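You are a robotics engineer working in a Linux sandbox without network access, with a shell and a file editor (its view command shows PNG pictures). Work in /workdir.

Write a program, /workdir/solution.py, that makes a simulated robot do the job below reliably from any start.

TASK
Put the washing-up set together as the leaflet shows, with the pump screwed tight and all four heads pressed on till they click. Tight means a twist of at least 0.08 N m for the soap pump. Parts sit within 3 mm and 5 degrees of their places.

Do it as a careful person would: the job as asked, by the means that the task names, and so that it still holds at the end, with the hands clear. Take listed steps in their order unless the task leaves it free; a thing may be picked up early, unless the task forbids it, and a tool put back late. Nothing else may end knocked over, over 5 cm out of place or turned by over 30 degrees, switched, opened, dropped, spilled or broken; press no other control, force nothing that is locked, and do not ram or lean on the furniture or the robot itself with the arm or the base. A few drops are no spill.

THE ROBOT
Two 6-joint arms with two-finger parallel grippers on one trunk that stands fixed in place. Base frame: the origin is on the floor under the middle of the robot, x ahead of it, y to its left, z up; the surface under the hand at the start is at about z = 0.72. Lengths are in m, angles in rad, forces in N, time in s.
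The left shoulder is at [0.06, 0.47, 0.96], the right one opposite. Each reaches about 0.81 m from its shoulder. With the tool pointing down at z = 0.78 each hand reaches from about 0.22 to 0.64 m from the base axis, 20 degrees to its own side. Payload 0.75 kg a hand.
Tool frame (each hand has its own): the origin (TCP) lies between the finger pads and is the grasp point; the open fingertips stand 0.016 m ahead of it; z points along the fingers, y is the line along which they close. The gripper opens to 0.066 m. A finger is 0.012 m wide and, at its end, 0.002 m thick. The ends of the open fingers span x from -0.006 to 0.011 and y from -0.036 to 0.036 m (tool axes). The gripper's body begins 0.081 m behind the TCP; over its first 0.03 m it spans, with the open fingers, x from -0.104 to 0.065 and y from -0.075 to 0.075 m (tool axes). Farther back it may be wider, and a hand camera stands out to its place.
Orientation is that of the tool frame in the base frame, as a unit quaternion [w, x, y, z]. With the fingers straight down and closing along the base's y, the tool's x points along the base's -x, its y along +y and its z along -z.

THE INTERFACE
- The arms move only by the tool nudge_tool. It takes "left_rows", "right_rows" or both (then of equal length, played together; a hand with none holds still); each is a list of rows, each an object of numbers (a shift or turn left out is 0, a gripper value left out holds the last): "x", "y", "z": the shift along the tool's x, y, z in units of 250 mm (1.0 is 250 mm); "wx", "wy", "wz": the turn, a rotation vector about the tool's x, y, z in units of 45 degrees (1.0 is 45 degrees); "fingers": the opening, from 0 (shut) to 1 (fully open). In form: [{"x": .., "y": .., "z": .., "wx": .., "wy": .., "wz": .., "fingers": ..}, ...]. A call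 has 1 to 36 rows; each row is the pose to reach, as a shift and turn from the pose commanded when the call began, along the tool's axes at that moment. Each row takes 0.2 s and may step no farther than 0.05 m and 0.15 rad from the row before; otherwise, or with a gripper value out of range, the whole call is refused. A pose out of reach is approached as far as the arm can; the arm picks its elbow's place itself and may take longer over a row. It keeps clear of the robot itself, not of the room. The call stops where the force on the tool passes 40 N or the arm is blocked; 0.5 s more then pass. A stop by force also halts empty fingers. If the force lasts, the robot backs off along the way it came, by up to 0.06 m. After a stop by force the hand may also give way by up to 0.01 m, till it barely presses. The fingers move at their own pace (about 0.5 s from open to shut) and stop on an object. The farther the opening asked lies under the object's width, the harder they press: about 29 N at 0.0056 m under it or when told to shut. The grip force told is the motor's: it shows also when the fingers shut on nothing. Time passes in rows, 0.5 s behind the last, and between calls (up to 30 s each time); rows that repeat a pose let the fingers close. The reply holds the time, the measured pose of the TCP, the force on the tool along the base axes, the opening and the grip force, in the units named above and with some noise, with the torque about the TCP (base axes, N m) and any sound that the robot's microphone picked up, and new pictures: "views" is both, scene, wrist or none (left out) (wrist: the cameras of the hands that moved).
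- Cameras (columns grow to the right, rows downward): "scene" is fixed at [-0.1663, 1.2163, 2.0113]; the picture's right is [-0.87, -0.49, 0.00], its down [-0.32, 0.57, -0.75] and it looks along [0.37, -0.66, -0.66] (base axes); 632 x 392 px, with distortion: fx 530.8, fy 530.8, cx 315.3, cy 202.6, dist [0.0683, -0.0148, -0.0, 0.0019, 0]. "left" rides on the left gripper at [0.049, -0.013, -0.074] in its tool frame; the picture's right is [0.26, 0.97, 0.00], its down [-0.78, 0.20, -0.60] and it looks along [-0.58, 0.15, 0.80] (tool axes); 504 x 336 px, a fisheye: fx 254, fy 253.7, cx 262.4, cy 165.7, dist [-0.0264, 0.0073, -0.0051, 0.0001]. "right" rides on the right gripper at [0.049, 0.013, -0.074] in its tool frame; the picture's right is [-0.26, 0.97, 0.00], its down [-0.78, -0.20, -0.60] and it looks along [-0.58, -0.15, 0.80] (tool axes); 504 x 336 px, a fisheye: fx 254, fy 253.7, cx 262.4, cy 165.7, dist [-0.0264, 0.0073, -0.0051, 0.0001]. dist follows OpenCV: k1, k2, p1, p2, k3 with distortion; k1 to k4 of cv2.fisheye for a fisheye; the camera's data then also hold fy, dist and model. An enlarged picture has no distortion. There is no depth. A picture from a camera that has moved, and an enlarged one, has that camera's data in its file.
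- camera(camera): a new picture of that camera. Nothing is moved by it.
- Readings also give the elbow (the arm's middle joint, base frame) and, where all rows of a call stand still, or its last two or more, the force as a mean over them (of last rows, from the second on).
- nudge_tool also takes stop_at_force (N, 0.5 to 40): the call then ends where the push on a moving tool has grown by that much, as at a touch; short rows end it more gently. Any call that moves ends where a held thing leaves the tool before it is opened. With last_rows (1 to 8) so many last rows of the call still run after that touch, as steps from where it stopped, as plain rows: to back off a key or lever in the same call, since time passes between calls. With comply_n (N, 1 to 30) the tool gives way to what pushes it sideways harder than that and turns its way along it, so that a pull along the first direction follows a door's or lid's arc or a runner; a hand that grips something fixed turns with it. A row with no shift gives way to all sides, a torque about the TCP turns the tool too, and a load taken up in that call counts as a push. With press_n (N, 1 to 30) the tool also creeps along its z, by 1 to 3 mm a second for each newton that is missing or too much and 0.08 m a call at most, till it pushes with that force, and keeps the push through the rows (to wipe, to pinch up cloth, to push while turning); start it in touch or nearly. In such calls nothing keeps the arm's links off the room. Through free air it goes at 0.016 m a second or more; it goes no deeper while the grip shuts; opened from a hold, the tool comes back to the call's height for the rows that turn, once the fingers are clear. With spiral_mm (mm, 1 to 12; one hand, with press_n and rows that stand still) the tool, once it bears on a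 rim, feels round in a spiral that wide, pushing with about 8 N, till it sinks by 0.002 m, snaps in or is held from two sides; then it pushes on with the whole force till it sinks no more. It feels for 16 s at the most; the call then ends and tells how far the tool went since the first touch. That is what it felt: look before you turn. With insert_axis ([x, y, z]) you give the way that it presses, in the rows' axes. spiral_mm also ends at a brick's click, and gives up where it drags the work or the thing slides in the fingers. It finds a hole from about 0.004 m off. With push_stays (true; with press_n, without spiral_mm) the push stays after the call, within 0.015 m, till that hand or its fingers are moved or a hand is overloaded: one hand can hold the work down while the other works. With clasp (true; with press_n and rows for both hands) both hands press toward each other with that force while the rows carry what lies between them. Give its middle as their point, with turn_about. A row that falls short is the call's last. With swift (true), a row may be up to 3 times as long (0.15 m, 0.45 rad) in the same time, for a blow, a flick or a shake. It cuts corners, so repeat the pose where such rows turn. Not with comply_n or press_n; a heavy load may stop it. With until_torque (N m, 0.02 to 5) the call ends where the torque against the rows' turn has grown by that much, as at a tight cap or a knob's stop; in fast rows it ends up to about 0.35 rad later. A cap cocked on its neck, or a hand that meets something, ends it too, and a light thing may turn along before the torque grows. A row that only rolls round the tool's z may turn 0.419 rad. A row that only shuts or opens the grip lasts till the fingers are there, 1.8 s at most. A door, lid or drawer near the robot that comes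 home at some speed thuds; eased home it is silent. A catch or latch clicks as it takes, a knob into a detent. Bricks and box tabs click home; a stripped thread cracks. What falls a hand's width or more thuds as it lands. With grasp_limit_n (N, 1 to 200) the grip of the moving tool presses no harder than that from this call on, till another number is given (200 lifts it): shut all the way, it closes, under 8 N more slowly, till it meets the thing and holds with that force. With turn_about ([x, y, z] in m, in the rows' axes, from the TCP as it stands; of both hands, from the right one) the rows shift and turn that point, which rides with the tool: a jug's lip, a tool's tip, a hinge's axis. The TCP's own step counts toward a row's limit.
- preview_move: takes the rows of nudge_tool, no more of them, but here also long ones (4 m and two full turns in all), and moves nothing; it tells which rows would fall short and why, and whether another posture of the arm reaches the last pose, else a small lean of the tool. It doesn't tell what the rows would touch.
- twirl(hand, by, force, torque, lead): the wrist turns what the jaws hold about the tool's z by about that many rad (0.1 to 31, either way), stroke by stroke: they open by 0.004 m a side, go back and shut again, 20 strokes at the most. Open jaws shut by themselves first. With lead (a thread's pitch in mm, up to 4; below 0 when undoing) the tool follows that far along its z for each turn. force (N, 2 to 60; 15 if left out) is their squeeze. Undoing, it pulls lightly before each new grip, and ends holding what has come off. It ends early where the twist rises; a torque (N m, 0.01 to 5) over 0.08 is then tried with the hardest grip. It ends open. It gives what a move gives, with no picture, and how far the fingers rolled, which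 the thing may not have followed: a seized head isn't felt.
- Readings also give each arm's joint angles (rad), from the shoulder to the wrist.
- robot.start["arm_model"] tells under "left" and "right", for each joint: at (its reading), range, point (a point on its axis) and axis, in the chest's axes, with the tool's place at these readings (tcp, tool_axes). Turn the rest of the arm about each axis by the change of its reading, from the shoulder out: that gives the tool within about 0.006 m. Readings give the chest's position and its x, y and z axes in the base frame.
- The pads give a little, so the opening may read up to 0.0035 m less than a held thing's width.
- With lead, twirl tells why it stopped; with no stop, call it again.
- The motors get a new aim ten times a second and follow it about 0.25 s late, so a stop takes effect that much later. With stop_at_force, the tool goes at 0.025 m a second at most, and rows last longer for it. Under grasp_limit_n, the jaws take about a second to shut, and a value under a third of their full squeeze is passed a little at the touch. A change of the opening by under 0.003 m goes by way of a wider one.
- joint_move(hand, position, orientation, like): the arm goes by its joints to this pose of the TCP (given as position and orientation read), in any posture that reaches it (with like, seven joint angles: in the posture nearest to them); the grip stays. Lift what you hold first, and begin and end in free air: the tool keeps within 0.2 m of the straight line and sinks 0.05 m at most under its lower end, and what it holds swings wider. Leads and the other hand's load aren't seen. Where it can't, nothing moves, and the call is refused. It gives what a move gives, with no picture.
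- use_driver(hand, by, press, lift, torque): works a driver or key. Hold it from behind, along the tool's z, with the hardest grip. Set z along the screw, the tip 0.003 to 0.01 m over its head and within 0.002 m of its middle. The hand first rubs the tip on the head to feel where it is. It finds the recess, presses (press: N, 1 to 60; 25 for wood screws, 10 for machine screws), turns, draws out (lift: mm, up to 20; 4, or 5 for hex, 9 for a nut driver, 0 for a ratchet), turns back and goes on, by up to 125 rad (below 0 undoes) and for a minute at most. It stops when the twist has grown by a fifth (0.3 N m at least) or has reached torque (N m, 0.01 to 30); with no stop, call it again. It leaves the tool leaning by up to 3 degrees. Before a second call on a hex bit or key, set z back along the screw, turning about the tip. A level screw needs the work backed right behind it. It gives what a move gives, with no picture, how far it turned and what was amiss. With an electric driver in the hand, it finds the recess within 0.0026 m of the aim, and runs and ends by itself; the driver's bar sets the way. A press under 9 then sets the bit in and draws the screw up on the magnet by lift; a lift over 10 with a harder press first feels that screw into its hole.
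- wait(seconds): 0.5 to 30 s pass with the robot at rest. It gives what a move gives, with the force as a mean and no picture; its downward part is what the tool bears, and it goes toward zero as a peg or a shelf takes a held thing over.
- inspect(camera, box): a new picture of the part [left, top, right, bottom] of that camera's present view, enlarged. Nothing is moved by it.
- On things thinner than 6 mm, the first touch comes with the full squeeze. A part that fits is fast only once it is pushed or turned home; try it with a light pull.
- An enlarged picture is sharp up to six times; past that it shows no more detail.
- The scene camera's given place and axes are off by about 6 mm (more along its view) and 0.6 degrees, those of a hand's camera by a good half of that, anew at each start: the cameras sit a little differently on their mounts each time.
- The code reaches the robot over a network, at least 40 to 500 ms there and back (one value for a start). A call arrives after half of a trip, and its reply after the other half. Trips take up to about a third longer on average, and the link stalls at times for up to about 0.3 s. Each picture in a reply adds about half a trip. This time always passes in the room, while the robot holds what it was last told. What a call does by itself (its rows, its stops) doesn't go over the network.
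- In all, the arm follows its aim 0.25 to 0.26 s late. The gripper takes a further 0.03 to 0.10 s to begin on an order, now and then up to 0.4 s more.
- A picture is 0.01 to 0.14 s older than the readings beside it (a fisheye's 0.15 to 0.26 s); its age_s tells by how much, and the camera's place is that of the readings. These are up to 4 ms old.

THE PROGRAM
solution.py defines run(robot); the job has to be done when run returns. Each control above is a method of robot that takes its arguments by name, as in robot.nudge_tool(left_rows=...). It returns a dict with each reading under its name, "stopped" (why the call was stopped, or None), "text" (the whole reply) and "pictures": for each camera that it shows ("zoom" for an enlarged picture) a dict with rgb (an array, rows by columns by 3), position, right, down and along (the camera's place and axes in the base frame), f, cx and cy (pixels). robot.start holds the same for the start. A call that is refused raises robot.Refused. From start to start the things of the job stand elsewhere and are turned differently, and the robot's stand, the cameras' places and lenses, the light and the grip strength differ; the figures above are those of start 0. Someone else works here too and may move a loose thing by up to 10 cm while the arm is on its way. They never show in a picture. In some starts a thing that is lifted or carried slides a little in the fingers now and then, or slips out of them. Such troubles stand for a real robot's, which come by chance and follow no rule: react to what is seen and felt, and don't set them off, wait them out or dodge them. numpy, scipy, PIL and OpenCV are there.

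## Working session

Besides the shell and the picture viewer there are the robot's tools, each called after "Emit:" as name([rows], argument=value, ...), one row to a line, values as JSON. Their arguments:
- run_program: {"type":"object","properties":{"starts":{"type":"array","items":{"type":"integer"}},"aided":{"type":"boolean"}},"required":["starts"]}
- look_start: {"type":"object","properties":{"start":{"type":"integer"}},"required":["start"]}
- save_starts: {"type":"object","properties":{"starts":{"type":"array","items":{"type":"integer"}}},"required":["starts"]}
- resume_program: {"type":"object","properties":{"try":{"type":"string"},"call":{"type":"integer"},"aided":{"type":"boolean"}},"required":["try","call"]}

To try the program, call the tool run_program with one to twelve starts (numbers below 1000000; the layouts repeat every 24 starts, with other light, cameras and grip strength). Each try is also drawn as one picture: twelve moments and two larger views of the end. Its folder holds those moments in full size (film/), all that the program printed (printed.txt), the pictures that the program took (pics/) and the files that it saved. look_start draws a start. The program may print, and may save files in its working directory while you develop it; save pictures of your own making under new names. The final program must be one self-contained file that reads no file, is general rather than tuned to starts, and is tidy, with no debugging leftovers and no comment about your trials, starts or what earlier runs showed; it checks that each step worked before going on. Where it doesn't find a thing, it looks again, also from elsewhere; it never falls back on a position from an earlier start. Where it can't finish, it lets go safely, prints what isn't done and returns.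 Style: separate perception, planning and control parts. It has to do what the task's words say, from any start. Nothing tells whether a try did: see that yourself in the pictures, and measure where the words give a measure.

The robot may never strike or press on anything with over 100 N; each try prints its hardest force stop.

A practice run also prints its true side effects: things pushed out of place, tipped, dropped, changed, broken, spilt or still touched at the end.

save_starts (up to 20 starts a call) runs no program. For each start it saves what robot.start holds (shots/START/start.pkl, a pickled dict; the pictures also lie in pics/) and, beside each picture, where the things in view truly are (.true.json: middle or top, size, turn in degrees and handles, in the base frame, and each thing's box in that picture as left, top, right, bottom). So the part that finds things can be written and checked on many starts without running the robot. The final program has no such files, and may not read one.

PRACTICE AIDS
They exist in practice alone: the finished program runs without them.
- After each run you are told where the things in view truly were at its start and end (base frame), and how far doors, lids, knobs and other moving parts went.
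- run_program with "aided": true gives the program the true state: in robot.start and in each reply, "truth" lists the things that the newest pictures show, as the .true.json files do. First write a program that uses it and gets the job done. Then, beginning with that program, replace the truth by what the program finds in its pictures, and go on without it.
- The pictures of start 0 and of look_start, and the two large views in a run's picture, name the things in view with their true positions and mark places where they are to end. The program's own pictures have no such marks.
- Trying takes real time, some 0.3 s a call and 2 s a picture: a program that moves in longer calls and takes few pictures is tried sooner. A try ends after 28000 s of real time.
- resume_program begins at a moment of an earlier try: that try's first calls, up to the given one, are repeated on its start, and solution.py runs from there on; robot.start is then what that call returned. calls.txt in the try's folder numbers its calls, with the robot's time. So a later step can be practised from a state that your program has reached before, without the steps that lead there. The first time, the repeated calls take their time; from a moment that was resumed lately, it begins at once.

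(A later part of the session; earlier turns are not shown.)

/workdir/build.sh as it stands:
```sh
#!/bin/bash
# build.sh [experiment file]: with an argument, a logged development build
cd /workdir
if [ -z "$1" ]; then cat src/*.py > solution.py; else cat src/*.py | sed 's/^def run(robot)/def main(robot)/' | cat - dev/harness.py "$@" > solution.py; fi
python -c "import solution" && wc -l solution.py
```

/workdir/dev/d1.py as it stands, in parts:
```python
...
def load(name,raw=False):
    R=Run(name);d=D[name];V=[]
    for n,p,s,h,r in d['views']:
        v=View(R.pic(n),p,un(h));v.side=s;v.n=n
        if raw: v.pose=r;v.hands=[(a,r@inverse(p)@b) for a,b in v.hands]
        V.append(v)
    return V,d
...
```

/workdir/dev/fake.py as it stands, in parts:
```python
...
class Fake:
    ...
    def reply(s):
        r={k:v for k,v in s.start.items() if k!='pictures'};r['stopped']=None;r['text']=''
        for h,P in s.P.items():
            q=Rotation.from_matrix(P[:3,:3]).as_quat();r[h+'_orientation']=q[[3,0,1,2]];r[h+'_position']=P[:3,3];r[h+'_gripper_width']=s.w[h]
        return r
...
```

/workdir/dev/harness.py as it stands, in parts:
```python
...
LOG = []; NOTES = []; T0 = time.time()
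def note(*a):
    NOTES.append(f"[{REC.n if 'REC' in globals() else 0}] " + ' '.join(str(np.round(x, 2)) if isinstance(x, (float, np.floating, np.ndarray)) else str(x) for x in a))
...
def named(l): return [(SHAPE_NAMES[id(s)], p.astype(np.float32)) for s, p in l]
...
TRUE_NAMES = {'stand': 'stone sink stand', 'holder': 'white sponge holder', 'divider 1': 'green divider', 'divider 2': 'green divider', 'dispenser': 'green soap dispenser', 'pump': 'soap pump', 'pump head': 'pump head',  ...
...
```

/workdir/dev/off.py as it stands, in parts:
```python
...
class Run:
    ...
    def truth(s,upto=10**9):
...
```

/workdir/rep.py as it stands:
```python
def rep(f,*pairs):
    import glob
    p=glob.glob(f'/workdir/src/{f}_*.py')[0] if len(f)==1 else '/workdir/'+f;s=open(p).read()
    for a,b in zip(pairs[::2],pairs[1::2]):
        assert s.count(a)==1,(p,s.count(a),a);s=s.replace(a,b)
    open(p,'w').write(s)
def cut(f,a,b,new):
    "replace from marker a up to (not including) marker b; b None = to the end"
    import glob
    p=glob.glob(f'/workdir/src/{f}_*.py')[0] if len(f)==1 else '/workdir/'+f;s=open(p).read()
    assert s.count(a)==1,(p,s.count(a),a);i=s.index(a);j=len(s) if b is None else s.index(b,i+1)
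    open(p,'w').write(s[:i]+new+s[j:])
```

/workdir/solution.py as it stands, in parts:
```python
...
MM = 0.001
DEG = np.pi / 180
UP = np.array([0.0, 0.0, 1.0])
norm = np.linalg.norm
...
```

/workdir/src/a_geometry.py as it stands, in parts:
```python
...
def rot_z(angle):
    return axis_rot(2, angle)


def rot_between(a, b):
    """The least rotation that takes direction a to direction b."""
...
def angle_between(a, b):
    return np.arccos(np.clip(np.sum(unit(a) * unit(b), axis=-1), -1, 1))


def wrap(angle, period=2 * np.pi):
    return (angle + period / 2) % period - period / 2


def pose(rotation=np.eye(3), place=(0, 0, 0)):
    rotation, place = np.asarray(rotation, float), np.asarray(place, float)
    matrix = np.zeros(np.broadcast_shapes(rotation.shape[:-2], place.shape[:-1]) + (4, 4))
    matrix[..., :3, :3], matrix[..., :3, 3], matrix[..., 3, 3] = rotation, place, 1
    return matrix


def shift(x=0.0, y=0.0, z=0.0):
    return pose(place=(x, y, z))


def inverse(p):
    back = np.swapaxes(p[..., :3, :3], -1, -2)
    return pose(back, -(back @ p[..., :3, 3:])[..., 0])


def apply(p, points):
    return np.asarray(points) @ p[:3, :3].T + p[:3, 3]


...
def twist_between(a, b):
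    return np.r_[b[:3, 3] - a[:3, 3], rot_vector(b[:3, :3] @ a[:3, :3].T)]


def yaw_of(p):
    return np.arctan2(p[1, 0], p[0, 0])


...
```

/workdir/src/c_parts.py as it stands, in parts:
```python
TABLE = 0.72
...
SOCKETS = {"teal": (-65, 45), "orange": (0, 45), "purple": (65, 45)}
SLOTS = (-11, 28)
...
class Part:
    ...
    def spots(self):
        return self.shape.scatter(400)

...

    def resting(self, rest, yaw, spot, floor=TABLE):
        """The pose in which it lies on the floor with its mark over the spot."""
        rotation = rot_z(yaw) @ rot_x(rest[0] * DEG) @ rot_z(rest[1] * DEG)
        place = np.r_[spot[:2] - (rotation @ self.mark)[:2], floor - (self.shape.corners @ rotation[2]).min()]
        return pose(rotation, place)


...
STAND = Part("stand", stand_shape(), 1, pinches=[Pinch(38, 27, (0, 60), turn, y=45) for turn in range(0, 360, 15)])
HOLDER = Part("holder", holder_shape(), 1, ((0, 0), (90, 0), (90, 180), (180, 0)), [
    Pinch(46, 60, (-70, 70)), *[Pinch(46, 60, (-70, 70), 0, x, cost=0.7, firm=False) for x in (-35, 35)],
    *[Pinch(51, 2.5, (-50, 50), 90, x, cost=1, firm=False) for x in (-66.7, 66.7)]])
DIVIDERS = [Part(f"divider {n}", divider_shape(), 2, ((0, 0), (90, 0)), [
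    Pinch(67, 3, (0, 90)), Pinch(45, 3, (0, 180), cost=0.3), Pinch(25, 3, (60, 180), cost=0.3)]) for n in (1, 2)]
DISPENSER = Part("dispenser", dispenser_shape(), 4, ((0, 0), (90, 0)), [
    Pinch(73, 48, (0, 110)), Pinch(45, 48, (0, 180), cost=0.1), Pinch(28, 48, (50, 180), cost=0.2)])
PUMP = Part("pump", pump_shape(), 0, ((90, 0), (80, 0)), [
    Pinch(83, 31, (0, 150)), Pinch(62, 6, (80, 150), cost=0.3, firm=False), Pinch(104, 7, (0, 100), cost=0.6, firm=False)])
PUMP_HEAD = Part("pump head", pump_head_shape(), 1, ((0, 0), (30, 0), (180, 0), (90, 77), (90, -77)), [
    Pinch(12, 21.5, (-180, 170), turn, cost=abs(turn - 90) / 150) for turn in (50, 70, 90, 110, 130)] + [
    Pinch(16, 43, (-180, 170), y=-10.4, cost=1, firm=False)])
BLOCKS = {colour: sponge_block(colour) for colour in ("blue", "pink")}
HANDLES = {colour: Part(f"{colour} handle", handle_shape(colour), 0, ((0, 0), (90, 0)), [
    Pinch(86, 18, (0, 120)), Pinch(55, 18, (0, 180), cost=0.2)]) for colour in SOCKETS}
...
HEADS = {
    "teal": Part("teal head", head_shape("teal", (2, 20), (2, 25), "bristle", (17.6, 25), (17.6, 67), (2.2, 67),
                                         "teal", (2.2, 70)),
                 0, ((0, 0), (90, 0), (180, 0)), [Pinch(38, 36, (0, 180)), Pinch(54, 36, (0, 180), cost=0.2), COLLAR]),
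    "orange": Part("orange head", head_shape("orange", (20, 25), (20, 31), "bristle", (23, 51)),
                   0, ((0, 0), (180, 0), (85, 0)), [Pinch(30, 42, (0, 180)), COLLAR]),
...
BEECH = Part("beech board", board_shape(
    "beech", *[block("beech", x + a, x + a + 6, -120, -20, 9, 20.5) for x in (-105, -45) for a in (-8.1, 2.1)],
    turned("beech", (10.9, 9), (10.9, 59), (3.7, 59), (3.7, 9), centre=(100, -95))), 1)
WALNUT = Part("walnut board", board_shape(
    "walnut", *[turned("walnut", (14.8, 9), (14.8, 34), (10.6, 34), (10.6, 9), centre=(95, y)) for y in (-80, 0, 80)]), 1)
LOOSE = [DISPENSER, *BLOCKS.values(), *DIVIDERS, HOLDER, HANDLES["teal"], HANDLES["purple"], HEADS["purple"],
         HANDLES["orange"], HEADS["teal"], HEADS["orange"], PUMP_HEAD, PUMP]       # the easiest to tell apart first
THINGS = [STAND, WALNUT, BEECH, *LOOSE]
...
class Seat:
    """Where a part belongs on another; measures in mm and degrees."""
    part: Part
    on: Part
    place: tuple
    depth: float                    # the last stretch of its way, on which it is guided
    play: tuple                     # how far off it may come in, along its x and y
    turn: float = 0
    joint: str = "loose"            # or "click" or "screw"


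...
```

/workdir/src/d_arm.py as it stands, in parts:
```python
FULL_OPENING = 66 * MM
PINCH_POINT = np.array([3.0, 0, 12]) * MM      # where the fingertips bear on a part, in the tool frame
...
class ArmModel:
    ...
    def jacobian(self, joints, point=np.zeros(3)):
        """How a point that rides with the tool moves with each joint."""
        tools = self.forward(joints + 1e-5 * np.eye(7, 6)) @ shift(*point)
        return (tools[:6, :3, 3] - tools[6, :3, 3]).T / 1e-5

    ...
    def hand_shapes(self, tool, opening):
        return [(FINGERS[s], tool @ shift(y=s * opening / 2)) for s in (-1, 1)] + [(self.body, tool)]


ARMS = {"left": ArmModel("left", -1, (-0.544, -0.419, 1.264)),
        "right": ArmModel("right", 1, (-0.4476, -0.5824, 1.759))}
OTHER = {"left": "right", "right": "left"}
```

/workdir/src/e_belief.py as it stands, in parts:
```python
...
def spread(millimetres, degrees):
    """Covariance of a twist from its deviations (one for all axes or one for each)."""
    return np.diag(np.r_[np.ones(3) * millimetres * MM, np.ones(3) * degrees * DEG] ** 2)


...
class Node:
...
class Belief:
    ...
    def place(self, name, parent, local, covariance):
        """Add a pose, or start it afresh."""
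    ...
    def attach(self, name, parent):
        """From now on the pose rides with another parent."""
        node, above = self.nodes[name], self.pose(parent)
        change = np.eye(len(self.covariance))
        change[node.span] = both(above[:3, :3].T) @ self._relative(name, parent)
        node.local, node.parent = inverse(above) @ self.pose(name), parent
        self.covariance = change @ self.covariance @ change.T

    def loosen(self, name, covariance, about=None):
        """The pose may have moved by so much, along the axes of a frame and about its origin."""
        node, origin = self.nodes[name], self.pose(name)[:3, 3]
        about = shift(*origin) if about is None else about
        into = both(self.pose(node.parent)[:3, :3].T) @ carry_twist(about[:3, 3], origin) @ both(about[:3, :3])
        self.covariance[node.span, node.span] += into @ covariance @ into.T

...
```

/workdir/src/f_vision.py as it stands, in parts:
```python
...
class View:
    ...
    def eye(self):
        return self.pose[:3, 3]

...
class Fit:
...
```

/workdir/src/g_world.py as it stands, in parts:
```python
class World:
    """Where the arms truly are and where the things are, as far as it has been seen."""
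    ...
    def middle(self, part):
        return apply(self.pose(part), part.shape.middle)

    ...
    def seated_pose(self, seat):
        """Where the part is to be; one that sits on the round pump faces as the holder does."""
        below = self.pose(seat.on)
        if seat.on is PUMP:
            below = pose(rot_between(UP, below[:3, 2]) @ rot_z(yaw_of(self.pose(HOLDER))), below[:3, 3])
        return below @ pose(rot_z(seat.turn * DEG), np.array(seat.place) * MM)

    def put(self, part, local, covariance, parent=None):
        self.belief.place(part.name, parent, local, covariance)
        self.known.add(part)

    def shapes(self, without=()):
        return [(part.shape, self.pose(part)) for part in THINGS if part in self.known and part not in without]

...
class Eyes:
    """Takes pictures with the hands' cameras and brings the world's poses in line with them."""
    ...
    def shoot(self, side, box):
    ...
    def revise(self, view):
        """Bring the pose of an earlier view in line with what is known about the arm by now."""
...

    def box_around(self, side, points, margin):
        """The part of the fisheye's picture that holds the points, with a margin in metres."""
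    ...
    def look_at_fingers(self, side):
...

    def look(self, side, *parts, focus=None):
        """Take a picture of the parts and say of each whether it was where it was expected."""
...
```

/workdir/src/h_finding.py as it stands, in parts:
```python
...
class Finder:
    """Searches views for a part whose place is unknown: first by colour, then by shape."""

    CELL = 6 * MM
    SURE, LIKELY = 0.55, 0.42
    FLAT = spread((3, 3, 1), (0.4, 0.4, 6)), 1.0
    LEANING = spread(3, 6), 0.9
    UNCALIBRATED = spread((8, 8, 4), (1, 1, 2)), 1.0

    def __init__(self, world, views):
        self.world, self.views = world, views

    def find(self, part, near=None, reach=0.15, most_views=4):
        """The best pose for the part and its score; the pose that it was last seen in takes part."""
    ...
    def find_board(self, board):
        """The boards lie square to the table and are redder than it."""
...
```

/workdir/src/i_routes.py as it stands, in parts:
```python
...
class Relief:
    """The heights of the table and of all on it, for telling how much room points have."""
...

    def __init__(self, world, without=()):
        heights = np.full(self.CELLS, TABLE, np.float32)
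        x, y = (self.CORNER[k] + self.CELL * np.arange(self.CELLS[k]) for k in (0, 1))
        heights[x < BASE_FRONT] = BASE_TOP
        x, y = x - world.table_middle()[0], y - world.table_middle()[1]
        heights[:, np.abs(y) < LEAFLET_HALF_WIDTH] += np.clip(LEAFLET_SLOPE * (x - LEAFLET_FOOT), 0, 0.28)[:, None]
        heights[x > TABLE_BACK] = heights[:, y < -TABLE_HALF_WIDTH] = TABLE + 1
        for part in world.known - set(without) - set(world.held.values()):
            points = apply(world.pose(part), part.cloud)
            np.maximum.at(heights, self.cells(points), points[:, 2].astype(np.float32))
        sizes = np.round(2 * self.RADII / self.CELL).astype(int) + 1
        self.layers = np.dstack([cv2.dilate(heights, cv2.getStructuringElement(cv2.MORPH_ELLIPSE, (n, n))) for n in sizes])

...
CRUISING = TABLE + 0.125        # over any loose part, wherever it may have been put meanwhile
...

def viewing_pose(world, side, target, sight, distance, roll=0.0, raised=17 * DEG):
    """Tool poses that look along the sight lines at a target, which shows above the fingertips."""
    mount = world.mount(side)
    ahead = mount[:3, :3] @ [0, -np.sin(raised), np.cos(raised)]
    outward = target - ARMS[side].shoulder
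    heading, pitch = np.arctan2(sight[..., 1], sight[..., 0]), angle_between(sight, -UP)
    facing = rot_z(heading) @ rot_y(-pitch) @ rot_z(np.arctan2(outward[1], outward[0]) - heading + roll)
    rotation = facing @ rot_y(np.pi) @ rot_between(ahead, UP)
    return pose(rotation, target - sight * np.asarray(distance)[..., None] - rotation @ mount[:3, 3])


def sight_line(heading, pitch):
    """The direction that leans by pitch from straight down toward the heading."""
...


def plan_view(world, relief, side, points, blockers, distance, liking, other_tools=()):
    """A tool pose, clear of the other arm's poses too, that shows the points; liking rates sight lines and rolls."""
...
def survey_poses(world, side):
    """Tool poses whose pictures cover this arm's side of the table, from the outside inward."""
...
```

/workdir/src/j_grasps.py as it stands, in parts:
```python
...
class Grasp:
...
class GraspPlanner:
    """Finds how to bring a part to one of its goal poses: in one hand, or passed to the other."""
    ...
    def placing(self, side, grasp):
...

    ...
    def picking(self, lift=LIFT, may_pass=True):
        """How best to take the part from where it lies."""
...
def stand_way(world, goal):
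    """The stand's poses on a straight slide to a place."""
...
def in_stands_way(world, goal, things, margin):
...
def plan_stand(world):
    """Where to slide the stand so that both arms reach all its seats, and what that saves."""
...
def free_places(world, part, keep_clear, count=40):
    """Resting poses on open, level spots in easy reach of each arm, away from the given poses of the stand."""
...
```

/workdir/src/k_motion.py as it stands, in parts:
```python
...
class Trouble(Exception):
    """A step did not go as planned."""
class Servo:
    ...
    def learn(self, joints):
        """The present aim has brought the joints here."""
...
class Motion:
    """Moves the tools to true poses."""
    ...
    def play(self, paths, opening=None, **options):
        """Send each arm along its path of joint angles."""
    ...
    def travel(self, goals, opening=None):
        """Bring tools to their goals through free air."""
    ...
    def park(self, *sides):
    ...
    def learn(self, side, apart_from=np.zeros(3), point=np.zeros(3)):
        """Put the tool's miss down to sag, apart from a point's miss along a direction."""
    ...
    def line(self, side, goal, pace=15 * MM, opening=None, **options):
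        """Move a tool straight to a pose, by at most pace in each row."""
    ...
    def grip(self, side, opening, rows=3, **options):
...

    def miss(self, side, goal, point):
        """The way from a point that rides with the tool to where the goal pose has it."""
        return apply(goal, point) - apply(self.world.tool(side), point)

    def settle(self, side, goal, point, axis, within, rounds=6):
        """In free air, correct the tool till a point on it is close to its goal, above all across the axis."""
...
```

```bash
cd /workdir && cat > tmp/ed.py <<'EOF'
import sys;sys.path.insert(0,'/workdir')
from rep import *
cut('c','    depth: float                    # the last',None,'''    ledges: tuple                   # the heights over its place at which it can catch on the way down
    play: float                     # how far off it may come in
    turn: float = 0
    joint: str = "loose"            # or "click" or "screw"

    @property
    def hover(self):
        return (self.ledges[0] + 20) * MM


LEAFLET = [
    Seat(HOLDER, STAND, (0, -27, 12), (8,), 0.9),
    *[Seat(divider, HOLDER, (x, 0, 2.5), (59,), 0.5, 90) for divider, x in zip(DIVIDERS, SLOTS)],
    Seat(DISPENSER, HOLDER, (-39, 0, 2.5), (78, 59), 2.5),
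    Seat(PUMP, DISPENSER, (0, 0, 12), (89, 13), 1, joint="screw"),
    Seat(PUMP_HEAD, PUMP, (0, 0, 105), (10,), 0.8, joint="click"),
    Seat(BLOCKS["blue"], HOLDER, (47.5, 0, 2.5), (78, 59), 2.5),
    Seat(BLOCKS["pink"], HOLDER, (8.5, 0, 2.5), (88, 78, 59), 2.5),
    *[Seat(HANDLES[colour], STAND, (*at, 20), (35,), 1.5) for colour, at in SOCKETS.items()],
    *[Seat(HEADS[colour], HANDLES[colour], (0, 0, 100), (11,), 1.5, joint="click") for colour in SOCKETS]]
''')
rep('c','''    def resting(self,''','''    def nearest_like(self, goal, at):
        """Of the poses that look the same as the goal, the one that is least turned from this one."""
        if not self.fold:
            return pose(rot_between(at[:3, 2], goal[:3, 2]) @ at[:3, :3], goal[:3, 3])
        return max(goal @ self.symmetries, key=lambda like: np.sum(like[:3, :3] * at[:3, :3]))

    def resting(self,''')
rep('i','def __init__(self, world, without=()):\n        heights = np.full(self.CELLS, TABLE, np.float32)','def __init__(self, world, without=(), lowest=TABLE):\n        heights = np.full(self.CELLS, TABLE, np.float32)',
'        sizes = np.round(2 * self.RADII','        heights = np.maximum(heights, np.float32(lowest))\n        sizes = np.round(2 * self.RADII')
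rep('g','''    def put(self, part, local, covariance, parent=None):
        self.belief.place(part.name, parent, local, covariance)
        self.known.add(part)
''','''    def misfit(self, seat):
        """How far a part's middle is from its place, and by what angle it is turned from it."""
        at = self.pose(seat.part)
        goal = seat.part.nearest_like(self.seated_pose(seat), at)
        return norm(apply(goal, seat.part.shape.middle) - self.middle(seat.part)), norm(twist_between(at, goal)[3:])

    def put(self, part, local, covariance, parent=None):
        self.belief.place(part.name, parent, local, covariance)
        self.known.add(part)

    def holder_of(self, part):
        return next((side for side, held in self.held.items() if held is part), None)
''')
rep('k','''    def miss(self''','''    def relax(self, side):
        """Let the next aim press no way."""
        servo = self.servos[side]
        servo.wanted, (servo.lead, servo.push) = self.world.joints[side], np.zeros((2, 6))

    def miss(self''')
EOF
python tmp/ed.py
cat > src/l_scout.py <<'EOF'


# ======================================================================================
# Control: looking, grasping and fitting
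# ======================================================================================

class Scout:
    """Moves the cameras about, to find things and to measure where they are."""

    CALIBRATION_VIEWS = ((0, 15, 0, 0.3), (40, 45, 0, 0.26), (0, 20, 75, 0.24),       # heading, pitch, roll, distance
                         (0, 55, 0, 0.25), (0, 20, -75, 0.24), (-40, 45, 0, 0.26))

    def __init__(self, world, eyes, motion):
        self.world, self.eyes, self.motion = world, eyes, motion

    def take_stock(self):
        """Find the stand, learn the arms' errors from it, and then find all the rest."""
        world, views = self.world, self.survey()
        at, score = max((Finder(world, [view for view in views if view.side == side]).find(STAND, most_views=1)
                         for side in ARMS), key=lambda found: found[1])
        if score < Finder.LIKELY:
            raise Trouble("the stand was not found")
        world.put(STAND, pose(rot_z(yaw_of(at)), (*at[:2, 3], TABLE)), spread((25, 25, 0.1), (0.02, 0.02, 5)))
        self.motion.park(*ARMS)
        for side in ARMS:
            self._calibrate(side)
        for view in views:
            self.eyes.revise(view)
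        finder, doubtful = Finder(world, views), []
        for board in (WALNUT, BEECH):
            world.put(board, finder.find_board(board)[0], spread(3, 1))
        for part in LOOSE:
            at, score = finder.find(part)
            if score > Finder.POSSIBLE:
                world.put(part, at, spread(4, 4))
            if score < Finder.LIKELY:
                doubtful.append(part)
        return doubtful

    def survey(self):
        views = []
        for goals in zip(survey_poses(self.world, "left"), survey_poses(self.world, "right")[::-1]):
            self.motion.travel(dict(zip(ARMS, goals)), FULL_OPENING)
            views += [self.eyes.shoot(side, Eyes.WIDE) for side in ARMS]
        return views

    def _calibrate(self, side):
        world, seen = self.world, 0
        for k, (heading, pitch, roll, distance) in enumerate(self.CALIBRATION_VIEWS):
            points = apply(world.pose(STAND), STAND.spots[0][::20])
            wanted = sight_line(heading_from(side, points.mean(axis=0)) + heading * DEG, pitch * DEG)
            tool = plan_view(world, Relief(world, lowest=CRUISING - 25 * MM), side, points, [], distance,
                             lambda sights, rolls: -3 * angle_between(sights, wanted) - np.abs(rolls - roll * DEG))
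            if tool is not None:
                self.motion.travel({side: tool})
                if k < 2:
                    self.eyes.look_at_fingers(side)
                seen += self.eyes.look(side, STAND)[0]
        self.motion.park(side)
        if seen < 3:
            raise Trouble(f"the {side} camera does not make out the stand")

    def circle(self, side, points, distance, pitch, ignoring, other_tools=()):
        """Move a camera to see the points from one direction after another."""
        world, target, earlier = self.world, points.mean(axis=0), []
        outward = heading_from(side, target)
        first = np.sign(wrap(outward - heading_from(side, world.tool(side)[:3, 3]))) or 1
        blockers = world.shapes(ignoring) + ARMS[OTHER[side]].hand_shapes(world.tool(OTHER[side]), world.openings[OTHER[side]])
        for turn in (50, -50, 0, 90):
            wanted = sight_line(outward + first * turn * DEG, pitch)

            def liking(sights, rolls):
                apart = sum(np.minimum(angle_between(sights, sight), 1.1) for sight in earlier)
                return apart - 0.8 * angle_between(sights, wanted) - 0.1 * np.abs(rolls)

            tool = plan_view(world, Relief(world), side, points, blockers, distance, liking, other_tools)
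            if tool is not None:
                self.motion.travel({side: tool}, FULL_OPENING)
                earlier.append(target - world.belief.pose(ARMS[side].camera)[:3, 3])
                yield

    def free_side(self, place):
        """The empty hand that is nearest to a place; an idle other hand gets out of its way."""
        side = min(set(ARMS) - set(self.world.held), key=lambda s: norm((place - ARMS[s].shoulder)[:2]))
        if not self.world.held:
            self.motion.park(OTHER[side])
        return side

    def locate(self, part):
        """Measure from close by how a part lies on the table; search for it if it is not where it was."""
        world = self.world
        if part in world.known and self._measure(part):
            return
        for search in (self._search_nearby, self._search_everywhere):
            world.known.discard(part)
            at, score = search(part)
            if score > Finder.POSSIBLE:
                world.put(part, at, spread(4, 4))
                if self._measure(part):
                    return
        world.known.discard(part)
        raise Trouble(f"the {part.name} was not found")

    def _measure(self, part):
        world, eyes = self.world, self.eyes
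        points, side = apply(world.pose(part), part.spots[0][::16]), self.free_side(world.middle(part))
        stops = self.circle(side, points, 0.14 + 1.3 * part.shape.radius, 35 * DEG, [part])
        views = [eyes.shoot(side, eyes.box_around(side, points, 30 * MM)) for _ in itertools.islice(stops, 2)]
        at, score = Finder(world, views).find(part, apply(world.pose(part), part.mark), 40 * MM)
        if score < Finder.LIKELY:
            return False
        if part is STAND:
            world.put(STAND, pose(rot_z(yaw_of(at)), (*at[:2, 3], TABLE)), spread((4, 4, 0.1), (0.02, 0.02, 2)))
        else:
            world.put(part, inverse(views[-1].pose) @ at, spread(1.5, 2), "picture")
            world.belief.attach(part.name, None)
        return eyes.track(views[-1], part)

    def _search_nearby(self, part):
        world = self.world
        if part.name not in world.belief.nodes:
            return None, 0.0
        near = np.r_[world.middle(part)[:2], TABLE + 20 * MM]
        side, points = self.free_side(near), near + 0.08 * rot_z(np.arange(8) * np.pi / 4)[:, 0]
        views = [self.eyes.shoot(side, Eyes.WIDE) for _ in self.circle(side, points, 0.33, 25 * DEG, [part])]
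        return Finder(world, views).find(part, near, 0.2)

    def _search_everywhere(self, part):
        if self.world.held:
            return None, 0.0
        self.motion.park(*ARMS)
        return Finder(self.world, self.survey()).find(part)

    def joint_of(self, seat):
        """Points on a part and on what it goes on, about where the two meet."""
        world = self.world
        mouth = apply(world.seated_pose(seat), UP * seat.ledges[0] * MM)
        points = np.vstack([apply(world.pose(part), part.spots[0][::8]) for part in (seat.on, seat.part)])
        return points[norm(points - mouth, axis=1) < 90 * MM]

    def watch(self, side, seat, other_tools=()):
        """Measure a part against what it goes on, from two directions; tells how often each was seen."""
        points, seen = self.joint_of(seat), np.zeros(2, int)
        for _ in self.circle(side, points, 0.22, 55 * DEG, [seat.on, seat.part], other_tools):
            seen += self.eyes.look(side, seat.on, seat.part, focus=points)
            if seen.min() == 2:
                break
        return seen
EOF
cat > src/m_hands.py <<'EOF'


class Hands:
    """Takes hold of parts, passes them from hand to hand and lets go of them."""

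    SLIP = spread((2.5, 0.4, 2.5), (1, 5, 1))       # how a part can move between the fingertips

    def __init__(self, world, eyes, motion):
        self.world, self.eyes, self.motion = world, eyes, motion
        self.grasps = {}

    def grasp_of(self, side):
        """The grasp as it is now."""
        return self.grasps[side].at(inverse(self.world.pose(self.world.held[side])) @ self.world.tool(side))

    def reach(self, side, part, grasp, run_up=0.0):
        """Bring the open fingers round a part, and make sure that it is still there."""
        world, motion = self.world, self.motion

        def goal(back):
            return world.pose(part) @ grasp.hold @ shift(z=-back)

        motion.travel({side: goal(grasp.back + run_up)}, grasp.opening)
        self._confirm(side, part)
        self.grasps[side] = grasp
        start = grasp.back - 14 * MM
        for back in np.linspace(start, 0, 2 + int(start / (13 * MM))):
            motion.line(side, goal(back))
            if back == start:
                motion.settle(side, goal(back), PINCH_POINT, goal(0)[:3, 2], 1.5 * MM)
            elif norm(motion.miss(side, goal(back), PINCH_POINT)) > 8 * MM:
                raise Trouble(f"the fingers met something on their way to the {part.name}")
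            motion.learn(side)
        world.belief.loosen(part.name, spread(0.7, 0.7))
        self._confirm(side, part)
        motion.settle(side, goal(0), PINCH_POINT, goal(0)[:3, 2], 1.2 * MM, 3)

    def _confirm(self, side, part):
        if not self.eyes.look(side, part)[0]:
            raise Trouble(f"the {part.name} is not where it was")

    def close(self, side, part):
        """Shut the fingers; that centres the part between them and turns it square to them."""
        world, grasp = self.world, self.grasps[side]
        self.motion.grip(side, 0)
        if not -8 * MM < world.openings[side] - grasp.width < 5 * MM:
            raise Trouble(f"the fingers did not get hold of the {part.name}")
        at = inverse(world.tool(side)) @ world.pose(part)
        between = at @ grasp.hold @ shift(*PINCH_POINT)
        squared = pose(rot_between(between[:3, 1], (0, 1, 0)), between[:3, 3] * [1, 0, 1]) @ shift(*-between[:3, 3])
        world.put(part, squared @ at, spread(0.3, 0.3), ARMS[side].tool)
        world.held[side] = part

    def check_hold(self, side):
        """See how the part sits in the fingers, as it may have slid."""
        world, part = self.world, self.world.held[side]
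        for times in (1, 3):
            world.belief.loosen(part.name, times ** 2 * self.SLIP, world.tool(side) @ shift(*PINCH_POINT))
            if self.eyes.look(side, part)[0]:
                return
        raise Trouble(f"the {part.name} is not seen in the hand")

    def pick(self, part, step, lift):
        world, side = self.world, step.side
        self.motion.park(OTHER[side])
        self.reach(side, part, step.grasp.at(inverse(world.pose(part)) @ step.at @ step.grasp.hold))
        self.close(side, part)
        self.motion.line(side, shift(z=lift) @ world.tool(side), 6 * MM)
        self.check_hold(side)

    def hand_over(self, giver, step):
        world, part = self.world, self.world.held[giver]
        self.motion.park(step.side)
        self.motion.travel({giver: step.at @ self.grasp_of(giver).hold})
        self.check_hold(giver)
        self.reach(step.side, part, step.grasp, 30 * MM)
        self.close(step.side, part)
        del world.held[giver]
        self.let_go(giver, run_out=30 * MM)
        self.motion.park(giver)
        self.check_hold(step.side)

    def let_go(self, side, onto=None, run_out=0.0):
        """Open the fingers a little and draw them off the part, which rests on another or on the table."""
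        world, motion, grasp = self.world, self.motion, self.grasps.pop(side)
        if side in world.held:
            part = world.held.pop(side)
            world.belief.attach(part.name, onto and onto.name)
            world.belief.loosen(part.name, spread(1.5, 2))
        motion.relax(side)
        motion.grip(side, grasp.parting)
        motion.line(side, world.tool(side) @ shift(z=-grasp.back - run_out), 10 * MM)
EOF
cat > src/n_fitting.py <<'EOF'


@dataclass
class Track:
    """The straight way on which a hand brings a part down to its place."""
    side: str
    home: np.ndarray        # the tool's pose with the part in its place
    axis: np.ndarray
    point: np.ndarray       # the part's leading end, in the tool frame

    def at(self, height):
        return shift(*self.axis * height) @ self.home


class Fitter:
    """Lowers held parts into their seats, feeling by the arm's lag whether they catch."""

    CAUGHT = 4 * MM
    FEELING = ((0, 0), (0, 0), (1, 0), (-1, 0), (0, 1), (0, -1))

    def __init__(self, world, eyes, motion, scout, hands):
        self.world, self.eyes, self.motion, self.scout, self.hands = world, eyes, motion, scout, hands

    def track(self, side, goal, end=0.0):
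        part = self.world.held[side]
        hold = self.hands.grasp_of(side).hold
        return Track(side, part.nearest_like(goal, self.world.pose(part)) @ hold, goal[:3, 2], apply(inverse(hold), UP * end))

    def height(self, track):
        return -self.motion.miss(track.side, track.home, track.point) @ track.axis

    def lower(self, track, to, step):
        """Go down the track to a height; False if the part comes to rest before."""
        height = asked = self.height(track)
        while height > to + 1 * MM:
            if height - asked > self.CAUGHT:
                return False
            way, before = min(step if height == asked else 2.5 * MM, max(height - to, 2 * MM)), height
            asked -= way
            self.motion.line(track.side, track.at(asked), 6 * MM)
            height = self.height(track)
            if before - height > 0.7 * way:
                asked = height
                self.motion.learn(track.side)
            else:
                self.motion.learn(track.side, track.axis, track.point)
        return True

    def set_down(self, side, at):
        """Put the held part on the table."""
        self.motion.travel({side: shift(z=30 * MM) @ at @ self.hands.grasp_of(side).hold})
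        self.hands.check_hold(side)
        track = replace(self.track(side, at), axis=UP)
        if self.lower(track, 5 * MM, 10 * MM):
            self.lower(track, -15 * MM, 3 * MM)
        self.hands.let_go(side)

    def insert(self, side, seat, at):
        world, motion, watcher = self.world, self.motion, OTHER[side]
        grasp = self.hands.grasp_of(side)
        motion.park(watcher)
        motion.travel({side: shift(z=seat.hover) @ at @ grasp.hold})
        self.hands.check_hold(side)
        world.belief.loosen(seat.on.name, spread((1, 1, 0.1), (0.02, 0.02, 1)))
        seen = self.scout.watch(watcher, seat, [at @ grasp.hold, at @ grasp.hold @ shift(z=-grasp.back)])
        if seen.min() < 1:
            raise Trouble(f"the {(seat.on, seat.part)[seen.argmin()].name} is not seen where it should be")
        for ledge in seat.ledges:
            track = self._pass_ledge(side, seat, ledge)
        if self.lower(track, 4 * MM, 12 * MM):
            self.lower(track, -6 * MM, 3 * MM)
        if seat.joint == "click":
            self._press(track)

    def _pass_ledge(self, side, seat, ledge):
        motion = self.motion
        for offset in self.FEELING:
            goal = self.world.seated_pose(seat) @ shift(*np.multiply(offset, seat.play * MM))
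            track = self.track(side, goal, (seat.ledges[0] - ledge) * MM)
            self.lower(track, (ledge + 5) * MM, 12 * MM)
            motion.settle(side, track.at((ledge + 4) * MM), track.point, track.axis, (0.5 + 0.3 * seat.play) * MM)
            if self.lower(track, (ledge - 4) * MM, 3 * MM):
                return track
            motion.line(side, track.at((ledge + 6) * MM))
            self.hands.check_hold(side)
            self.eyes.look(OTHER[side], seat.on, seat.part, focus=self.scout.joint_of(seat))
        raise Trouble(f"the {seat.part.name} does not go in")

    def _press(self, track):
        motion, side, arm = self.motion, track.side, ARMS[track.side]
        servo = motion.servos[side]
        for force in (4, 8, 12, 16, 20, 24):
            servo.push = arm.jacobian(self.world.joints[side], track.point).T @ (-force * track.axis) / arm.STIFFNESS
            motion.play({side: [servo.wanted] * 2})
            if "click" in motion.reply["text"]:
                return
EOF
cat > src/o_job.py <<'EOF'


# ======================================================================================
# Control: the job
# ======================================================================================

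class Job:
    """Works through the leaflet."""

    DETOUR = 2.0

    def __init__(self, robot):
        self.world = World(robot.start)
        self.eyes, self.motion = Eyes(robot, self.world), Motion(robot, self.world)
        self.scout = Scout(self.world, self.eyes, self.motion)
        self.hands = Hands(self.world, self.eyes, self.motion)
        self.fitter = Fitter(self.world, self.eyes, self.motion, self.scout, self.hands)

    def prepare(self):
        for part in self.scout.take_stock():
            self.scout.locate(part)

    def bring_stand_near(self):
        world, motion = self.world, self.motion
        goal = plan_stand(world)
        if norm(goal - world.pose(STAND)[:2, 3]) < 15 * MM:
            return
        for part in in_stands_way(world, goal, LOOSE, 28 * MM):
            self.scout.locate(part)
            self.move_aside(part, *self.plan_aside(part, stand_way(world, goal)))
        step = GraspPlanner(world, STAND, stand_way(world, goal)[-1], 0, exact=False).picking(0, may_pass=False)
        if not step.side:
            raise Trouble("the stand cannot be gripped")
        motion.park(OTHER[step.side])
        self.hands.reach(step.side, STAND, step.grasp)
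        motion.grip(step.side, 0)
        way = np.r_[goal - world.pose(STAND)[:2, 3], 0]
        start, strokes = world.tool(step.side), int(norm(way) / 0.06) + 1
        for k in range(strokes):
            before = world.tool(step.side)
            motion.line(step.side, shift(*way * (k + 1) / strokes) @ start, 6 * MM)
            gone = -motion.miss(step.side, before, PINCH_POINT)
            world.put(STAND, shift(*gone[:2]) @ world.pose(STAND), spread((4, 4, 0.3), (0.2, 0.2, 5)))
            self.eyes.look(step.side, STAND)
        self.hands.let_go(step.side)
        self.scout.locate(STAND)

    def plan_aside(self, part, keep_clear):
        places = free_places(self.world, part, keep_clear)
        for grasps in (grasps_of, makeshift_grasps_of):
            planner = GraspPlanner(self.world, part, places, 30 * MM, False, grasps)
            step = planner.picking(may_pass=False)
            if step.side:
                break
        return planner, step

    def move_aside(self, part, planner, step):
        if not step.side:
            raise Trouble(f"the {part.name} cannot be gripped where it lies")
        self.hands.pick(part, step, planner.LIFT)
        step = planner.placing(step.side, self.hands.grasp_of(step.side))
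        if not step.side:
            raise Trouble(f"there is no place to put the {part.name}")
        self.fitter.set_down(step.side, step.at)

    def fetch(self, seat):
        """Take the part up; one that lies awkwardly is first put in a better spot."""
        world, part = self.world, seat.part
        for _ in range(3):
            self.scout.locate(part)
            step = GraspPlanner(world, part, world.seated_pose(seat), seat.hover).picking()
            if step.cost > self.DETOUR + 1:
                planner, aside = self.plan_aside(part, [world.pose(STAND)])
                if aside.cost + self.DETOUR <= step.cost:
                    self.move_aside(part, planner, aside)
                    continue
            return self.hands.pick(part, step, GraspPlanner.LIFT)
        raise Trouble(f"there is no good grip for the {part.name}")

    def fit(self, seat):
        world, hands = self.world, self.hands
        if not world.holder_of(seat.part):
            self.fetch(seat)
        side = world.holder_of(seat.part)
        planner = GraspPlanner(world, seat.part, world.seated_pose(seat), seat.hover)
        step = planner.placing(side, hands.grasp_of(side))
        passing = planner.passing(side, hands.grasp_of(side), step.cost)
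        if passing.side:
            hands.hand_over(side, passing)
            step = planner.placing(passing.side, hands.grasp_of(passing.side))
        if not step.side:
            raise Trouble(f"the {seat.part.name} cannot be fitted as it is held")
        self.fitter.insert(step.side, seat, step.at)
        hands.let_go(step.side, seat.on)
        for side in (OTHER[step.side], step.side):
            self.eyes.look(side, seat.on, seat.part, focus=self.scout.joint_of(seat))


def run(robot):
    job = Job(robot)
    job.prepare()
    job.bring_stand_near()
    for seat in LEAFLET:
        job.fit(seat)
EOF
python - <<'EOF'
import sys;sys.path.insert(0,'/workdir')
from rep import *
rep('h','SURE, LIKELY = 0.55, 0.42','SURE, LIKELY, POSSIBLE = 0.55, 0.42, 0.28')
rep('i','''def viewing_pose(''','''def heading_from(side, target):
    outward = target - ARMS[side].shoulder
    return np.arctan2(outward[1], outward[0])


def viewing_pose(''','''    outward = target - ARMS[side].shoulder
    heading, pitch''','''    heading, pitch''','rot_z(np.arctan2(outward[1], outward[0]) - heading + roll)','rot_z(heading_from(side, target) - heading + roll)')
EOF
cat > dev/hooks.py <<'EOF'
def hook(cls, name, after=None, before=None):
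    f = getattr(cls, name)
    def g(self, *a, **k):
        if before: before(self, *a, **k)
        r = f(self, *a, **k)
        if after: after(self, r, *a, **k)
        return r
    setattr(cls, name, g)
def desc(st):
    if not st.side: return 'none'
    T = st.at @ st.grasp.hold; p = apply(st.grasp.hold, PINCH_POINT) / MM
    return f"{st.cost:.1f} {st.side[0]} p{p.round().astype(int)} a{angle_between(st.grasp.hold[:3,2],-UP)/DEG:.0f} t{angle_between(T[:3,2],-UP)/DEG:.0f}"
def pdesc(P): return 'None' if P is None else f"{(P[:3,3]/MM).round().astype(int)} tilt {angle_between(P[:3,2],UP)/DEG:.0f} yaw {yaw_of(P)/DEG:.0f}"
def terr(part, P):
    l = REC.truth.get(TRUE_NAMES[part.name])
    if not l or P is None: return ''
    c = apply(P, part.shape.corners); c = (c.min(0) + c.max(0)) / 2
    t = min(l, key=lambda t: norm(c - t['centre']))
    return f"true-err {((c - t['centre'])/MM).round()} tilt {t.get('tilt')} yaw {t.get('yaw')}"
hook(Finder, 'find', lambda s, r, part, *a, **k: (note('FIND', part.name, len(s.views), r[1], pdesc(r[0]), terr(part, r[0])), LOG.append(('find', REC.n, part.name, r, [(v.n, v.pose, named(v.hands)) for v in s.views], named(s.world.shapes())))))
hook(Eyes, 'shoot', lambda s, r, *a: setattr(r, 'n', REC.n))
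hook(Finder, 'find_board', lambda s, r, part: note('FIND', part.name, r[1], pdesc(r[0])))
hook(GraspPlanner, 'picking', lambda s, r, *a, **k: note('PLAN', s.part.name, 'exact' if s.exact else 'aside', desc(r)))
hook(Hands, 'hand_over', before=lambda s, g, st: note('HANDOVER', desc(st)))
hook(Motion, 'grip', lambda s, r, side, o, *a, **k: note(' grip', side, o / MM, '->', s.world.openings[side] / MM, s.reply[side + '_grasp_force']))
hook(Motion, 'line', lambda s, r, side, goal, *a, **k: note('   line', side[0], 'miss', s.miss(side, goal, PINCH_POINT) / MM, (twist_between(s.world.tool(side), goal)[3:] / DEG).round(1), 'z', s.world.tool(side)[2, 3] / MM, 'F', s.reply[side + '_wrist_force']))
hook(Fitter, 'lower', lambda s, r, t, to, step: note(' lower to', to / MM, r, 'h', s.height(t) / MM, 'lat', s.motion.miss(t.side, t.home, t.point)[:2] / MM))
def mis(w, seat):
    at = w.pose(seat.part); g = seat.part.nearest_like(w.seated_pose(seat), at); R = w.pose(STAND)[:3, :3]
    return ((w.middle(seat.part) - apply(g, seat.part.shape.middle)) @ R / MM).round(1), (twist_between(g, at)[3:] @ R / DEG).round(1)
def save_state(job, tag):
    w = job.world
    st = dict(n=REC.n, nodes={k: vars(v) for k, v in w.belief.nodes.items()}, cov=w.belief.covariance, known=[p.name for p in w.known], held={s: p.name for s, p in w.held.items()},
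              servos={s: vars(v) for s, v in job.motion.servos.items()}, offsets=job.eyes.offsets, grasps={s: vars(g) for s, g in job.hands.grasps.items()}, joints=dict(w.joints))
    LOG.append(('state', tag, copy.deepcopy(st))); note('STATE', tag, 'cpu', round(time.process_time()), 'real', round(time.time() - T0))
def restore(robot, run, tag):
    L = pickle.load(open(f'/workdir/runs/{run}/log.pkl', 'rb')); st = [e[2] for e in L if e[0] == 'state' and e[1] == tag][0]
    robot.start = dict(robot.start); robot.start['pictures'] = {k: dict(p, rgb=np.zeros((336, 504, 3), np.uint8)) for k, p in L[0][4]['pictures'].items()}
    LOG[:] = [L[0]]
    last = [e for e in L if e[0] == 'call' and e[1] <= st['n'] and 'left_position' in e[4]][-1][4]
    robot.start.update({k: v for k, v in last.items() if k != 'pictures'})
    job = Job(robot); w = job.world
    w.belief.nodes = {k: Node(**v) for k, v in st['nodes'].items()}; w.belief.covariance = st['cov']; P = {p.name: p for p in THINGS}
    w.known = {P[k] for k in st['known']}; w.held = {s: P[k] for s, k in st['held'].items()}; job.eyes.offsets = st['offsets']; w.joints = st['joints']
    for s, v in st['servos'].items(): vars(job.motion.servos[s]).update(v)
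    job.hands.grasps = {s: Grasp(**g) for s, g in st['grasps'].items()}; robot.n = st['n']
    return job
hook(Job, 'fit', lambda s, r, seat: note('FITTED', seat.part.name, *mis(s.world, seat)), lambda s, seat: save_state(s, seat.part.name))
hook(Job, 'bring_stand_near', before=lambda s: save_state(s, 'stand'))
EOF
cat > dev/x6.py <<'EOF'
def main(robot):
    job = Job(robot); job.prepare(); job.bring_stand_near()
    for seat in LEAFLET[:5]: job.fit(seat)
    save_state(job, 'end')
EOF
cat > dev/fakex.py <<'EOF'
# offline crash test: perfect vision
import os
_L = pickle.load(open('/workdir/tmp/labels.pkl', 'rb'))['013_start' + os.environ['LAY']]
Eyes.follow = lambda s, view, name, *a: Fit(np.eye(4), 1.0)
Finder.find = lambda s, part, *a, **k: (s.world.pose(part) if part in s.world.known else _L[part.name], 1.0)
Finder.find_board = lambda s, part: (_L[part.name], 1.0)
hook(Motion, 'grip', lambda s, r, side, o, *a, **k: o == 0 and (REC.robot.w.__setitem__(side, JOB.hands.grasps[side].width), s.world.openings.__setitem__(side, JOB.hands.grasps[side].width)))
hook(Job, '__init__', lambda s, r, *a: globals().__setitem__('JOB', s))
_lower = Fitter.lower
Fitter.lower = lambda s, t, to, step: _lower(s, t, max(to, 0), step) and to > 0
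EOF
export LAY=4; ./build.sh dev/hooks.py dev/fakex.py && time python dev/fake.py $LAY; grep -v "line\|lower\|grip" tmp/notes.txt | cut -c1-150 | sed -n '18,200p'
```

```text
2380 solution.py
Traceback (most recent call last):
  File "/workdir/solution.py", line 2317, in run
    try: main(REC)
         ~~~~^^^^^
  File "/workdir/solution.py", line 2263, in main
    job.fit(seat)
    ~~~~~~~^^^^^^
  File "/workdir/solution.py", line 2326, in g
    r = f(self, *a, **k)
  File "/workdir/solution.py", line 2242, in fit
    self.fetch(seat)
    ~~~~~~~~~~^^^^^^
  File "/workdir/solution.py", line 2237, in fetch
    raise Trouble(f"there is no good grip for the {part.name}")
solution.Trouble: there is no good grip for the pump

calls 489 real 30 in calls 0 cpu 41
[46] TEXT nudge_tool None ['']
[48] TEXT nudge_tool None ['']
[50] TEXT nudge_tool None ['']
[51] TEXT nudge_tool None ['']
[54] TEXT nudge_tool None ['']
[57] TEXT nudge_tool None ['']
[59] TEXT nudge_tool None ['']
[61] TEXT nudge_tool None ['']
[63] TEXT nudge_tool None ['']
[65] TEXT nudge_tool None ['']
[65] STATE stand cpu 4 real 4
[66] TEXT nudge_tool None ['']
[68] TEXT nudge_tool None ['']
[69] PLAN pink block aside 0.0 r p[ 0  0 72] a0 t0
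[70] TEXT nudge_tool None ['']
[72] TEXT nudge_tool None ['']
[73] TEXT nudge_tool None ['']
[74] TEXT nudge_tool None ['']
[76] TEXT nudge_tool None ['']
[77] TEXT nudge_tool None ['']
[79] TEXT nudge_tool None ['']
[81] TEXT nudge_tool None ['']
[82] TEXT nudge_tool None ['']
[83] TEXT nudge_tool None ['']
[84] TEXT nudge_tool None ['']
[85] TEXT nudge_tool None ['']
[86] TEXT nudge_tool None ['']
[87] TEXT nudge_tool None ['']
[88] TEXT nudge_tool None ['']
[90] TEXT nudge_tool None ['']
[91] PLAN purple head aside 0.0 r p[ 0  0 36] a0 t0
[92] TEXT nudge_tool None ['']
[94] TEXT nudge_tool None ['']
[95] TEXT nudge_tool None ['']
[96] TEXT nudge_tool None ['']
[97] TEXT nudge_tool None ['']
[98] TEXT nudge_tool None ['']
[99] TEXT nudge_tool None ['']
[100] TEXT nudge_tool None ['']
[101] TEXT nudge_tool None ['']
[102] TEXT nudge_tool None ['']
[103] TEXT nudge_tool None ['']
[104] TEXT nudge_tool None ['']
[106] TEXT nudge_tool None ['']
[107] TEXT nudge_tool None ['']
[108] TEXT nudge_tool None ['']
[109] TEXT nudge_tool None ['']
[110] TEXT nudge_tool None ['']
[112] TEXT nudge_tool None ['']
[114] TEXT nudge_tool None ['']
[115] TEXT nudge_tool None ['']
[116] TEXT nudge_tool None ['']
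[117] TEXT nudge_tool None ['']
[118] TEXT nudge_tool None ['']
[119] TEXT nudge_tool None ['']
[120] TEXT nudge_tool None ['']
[121] TEXT nudge_tool None ['']
[121] PLAN stand aside 0.7 r p[ 0 45 38] a20 t20
[122] TEXT nudge_tool None ['']
[124] TEXT nudge_tool None ['']
[125] TEXT nudge_tool None ['']
[126] TEXT nudge_tool None ['']
[127] TEXT nudge_tool None ['']
[128] TEXT nudge_tool None ['']
[129] TEXT nudge_tool None ['']
[130] TEXT nudge_tool None ['']
[131] TEXT nudge_tool None ['']
[132] TEXT nudge_tool None ['']
[134] TEXT nudge_tool None ['']
[135] TEXT nudge_tool None ['']
[136] TEXT nudge_tool None ['']
[137] TEXT nudge_tool None ['']
[138] TEXT nudge_tool None ['']
[140] TEXT nudge_tool None ['']
[142] TEXT nudge_tool None ['']
[144] TEXT nudge_tool None ['']
[146] TEXT nudge_tool None ['']
[148] TEXT nudge_tool None ['']
[149] TEXT nudge_tool None ['']
[150] TEXT nudge_tool None ['']
[152] TEXT nudge_tool None ['']
[153] STATE holder cpu 12 real 10
[154] TEXT nudge_tool None ['']
[155] TEXT nudge_tool None ['']
[157] TEXT nudge_tool None ['']
[158] PLAN holder exact inf l p[67  0 51] a30 t30
[158] PLAN holder aside 1.5 l p[67  0 51] a30 t30
[159] TEXT nudge_tool None ['']
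[161] TEXT nudge_tool None ['']
[162] TEXT nudge_tool None ['']
[163] TEXT nudge_tool None ['']
[164] TEXT nudge_tool None ['']
[165] TEXT nudge_tool None ['']
[166] TEXT nudge_tool None ['']
[167] TEXT nudge_tool None ['']
[168] TEXT nudge_tool None ['']
[169] TEXT nudge_tool None ['']
[170] TEXT nudge_tool None ['']
[172] TEXT nudge_tool None ['']
[173] TEXT nudge_tool None ['']
[174] TEXT nudge_tool None ['']
[175] TEXT nudge_tool None ['']
[176] TEXT nudge_tool None ['']
[178] TEXT nudge_tool None ['']
[180] TEXT nudge_tool None ['']
[181] TEXT nudge_tool None ['']
[182] TEXT nudge_tool None ['']
[183] TEXT nudge_tool None ['']
[184] TEXT nudge_tool None ['']
[185] TEXT nudge_tool None ['']
[186] TEXT nudge_tool None ['']
[187] TEXT nudge_tool None ['']
[188] TEXT nudge_tool None ['']
[190] TEXT nudge_tool None ['']
[191] PLAN holder exact 0.1 l p[ 0  0 46] a10 t10
[192] TEXT nudge_tool None ['']
[194] TEXT nudge_tool None ['']
[195] TEXT nudge_tool None ['']
[196] TEXT nudge_tool None ['']
[197] TEXT nudge_tool None ['']
[198] TEXT nudge_tool None ['']
[199] TEXT nudge_tool None ['']
[200] TEXT nudge_tool None ['']
[201] TEXT nudge_tool None ['']
[202] TEXT nudge_tool None ['']
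[203] TEXT nudge_tool None ['']
[205] TEXT nudge_tool None ['']
[206] TEXT nudge_tool None ['']
[207] TEXT nudge_tool None ['']
[208] TEXT nudge_tool None ['']
[209] TEXT nudge_tool None ['']
[211] TEXT nudge_tool None ['']
[213] TEXT nudge_tool None ['']
[215] TEXT nudge_tool None ['']
[217] TEXT nudge_tool None ['']
[218] TEXT nudge_tool None ['']
[219] TEXT nudge_tool None ['']
[220] TEXT nudge_tool None ['']
[221] TEXT nudge_tool None ['']
[222] TEXT nudge_tool None ['']
[223] TEXT nudge_tool None ['']
[224] TEXT nudge_tool None ['']
[225] TEXT nudge_tool None ['']
[226] TEXT nudge_tool None ['']
[227] TEXT nudge_tool None ['']
[228] TEXT nudge_tool None ['']
[229] TEXT nudge_tool None ['']
[231] FITTED holder [ 4.   0.  -0.2] [ 0.2 -0.6  0.2]
[231] STATE divider 1 cpu 19 real 14
[232] TEXT nudge_tool None ['']
[233] TEXT nudge_tool None ['']
[235] TEXT nudge_tool None ['']
[236] PLAN divider 1 exact 0.4 l p[ 0  0 67] a10 t12
[237] TEXT nudge_tool None ['']
[239] TEXT nudge_tool None ['']
[240] TEXT nudge_tool None ['']
[241] TEXT nudge_tool None ['']
[242] TEXT nudge_tool None ['']
[243] TEXT nudge_tool None ['']
[244] TEXT nudge_tool None ['']
[245] TEXT nudge_tool None ['']
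[246] TEXT nudge_tool None ['']
[247] TEXT nudge_tool None ['']
[249] TEXT nudge_tool None ['']
[250] TEXT nudge_tool None ['']
[251] TEXT nudge_tool None ['']
[252] TEXT nudge_tool None ['']
[253] TEXT nudge_tool None ['']
[255] TEXT nudge_tool None ['']
[257] TEXT nudge_tool None ['']
[259] TEXT nudge_tool None ['']
[261] TEXT nudge_tool None ['']
[262] TEXT nudge_tool None ['']
[263] TEXT nudge_tool None ['']
[264] TEXT nudge_tool None ['']
[265] TEXT nudge_tool None ['']
[266] TEXT nudge_tool None ['']
[267] TEXT nudge_tool None ['']
[268] TEXT nudge_tool None ['']
[269] TEXT nudge_tool None ['']
[270] TEXT nudge_tool None ['']
[271] TEXT nudge_tool None ['']
[272] TEXT nudge_tool None ['']
real	0m30.337s
user	0m40.321s
sys	0m0.596s
```

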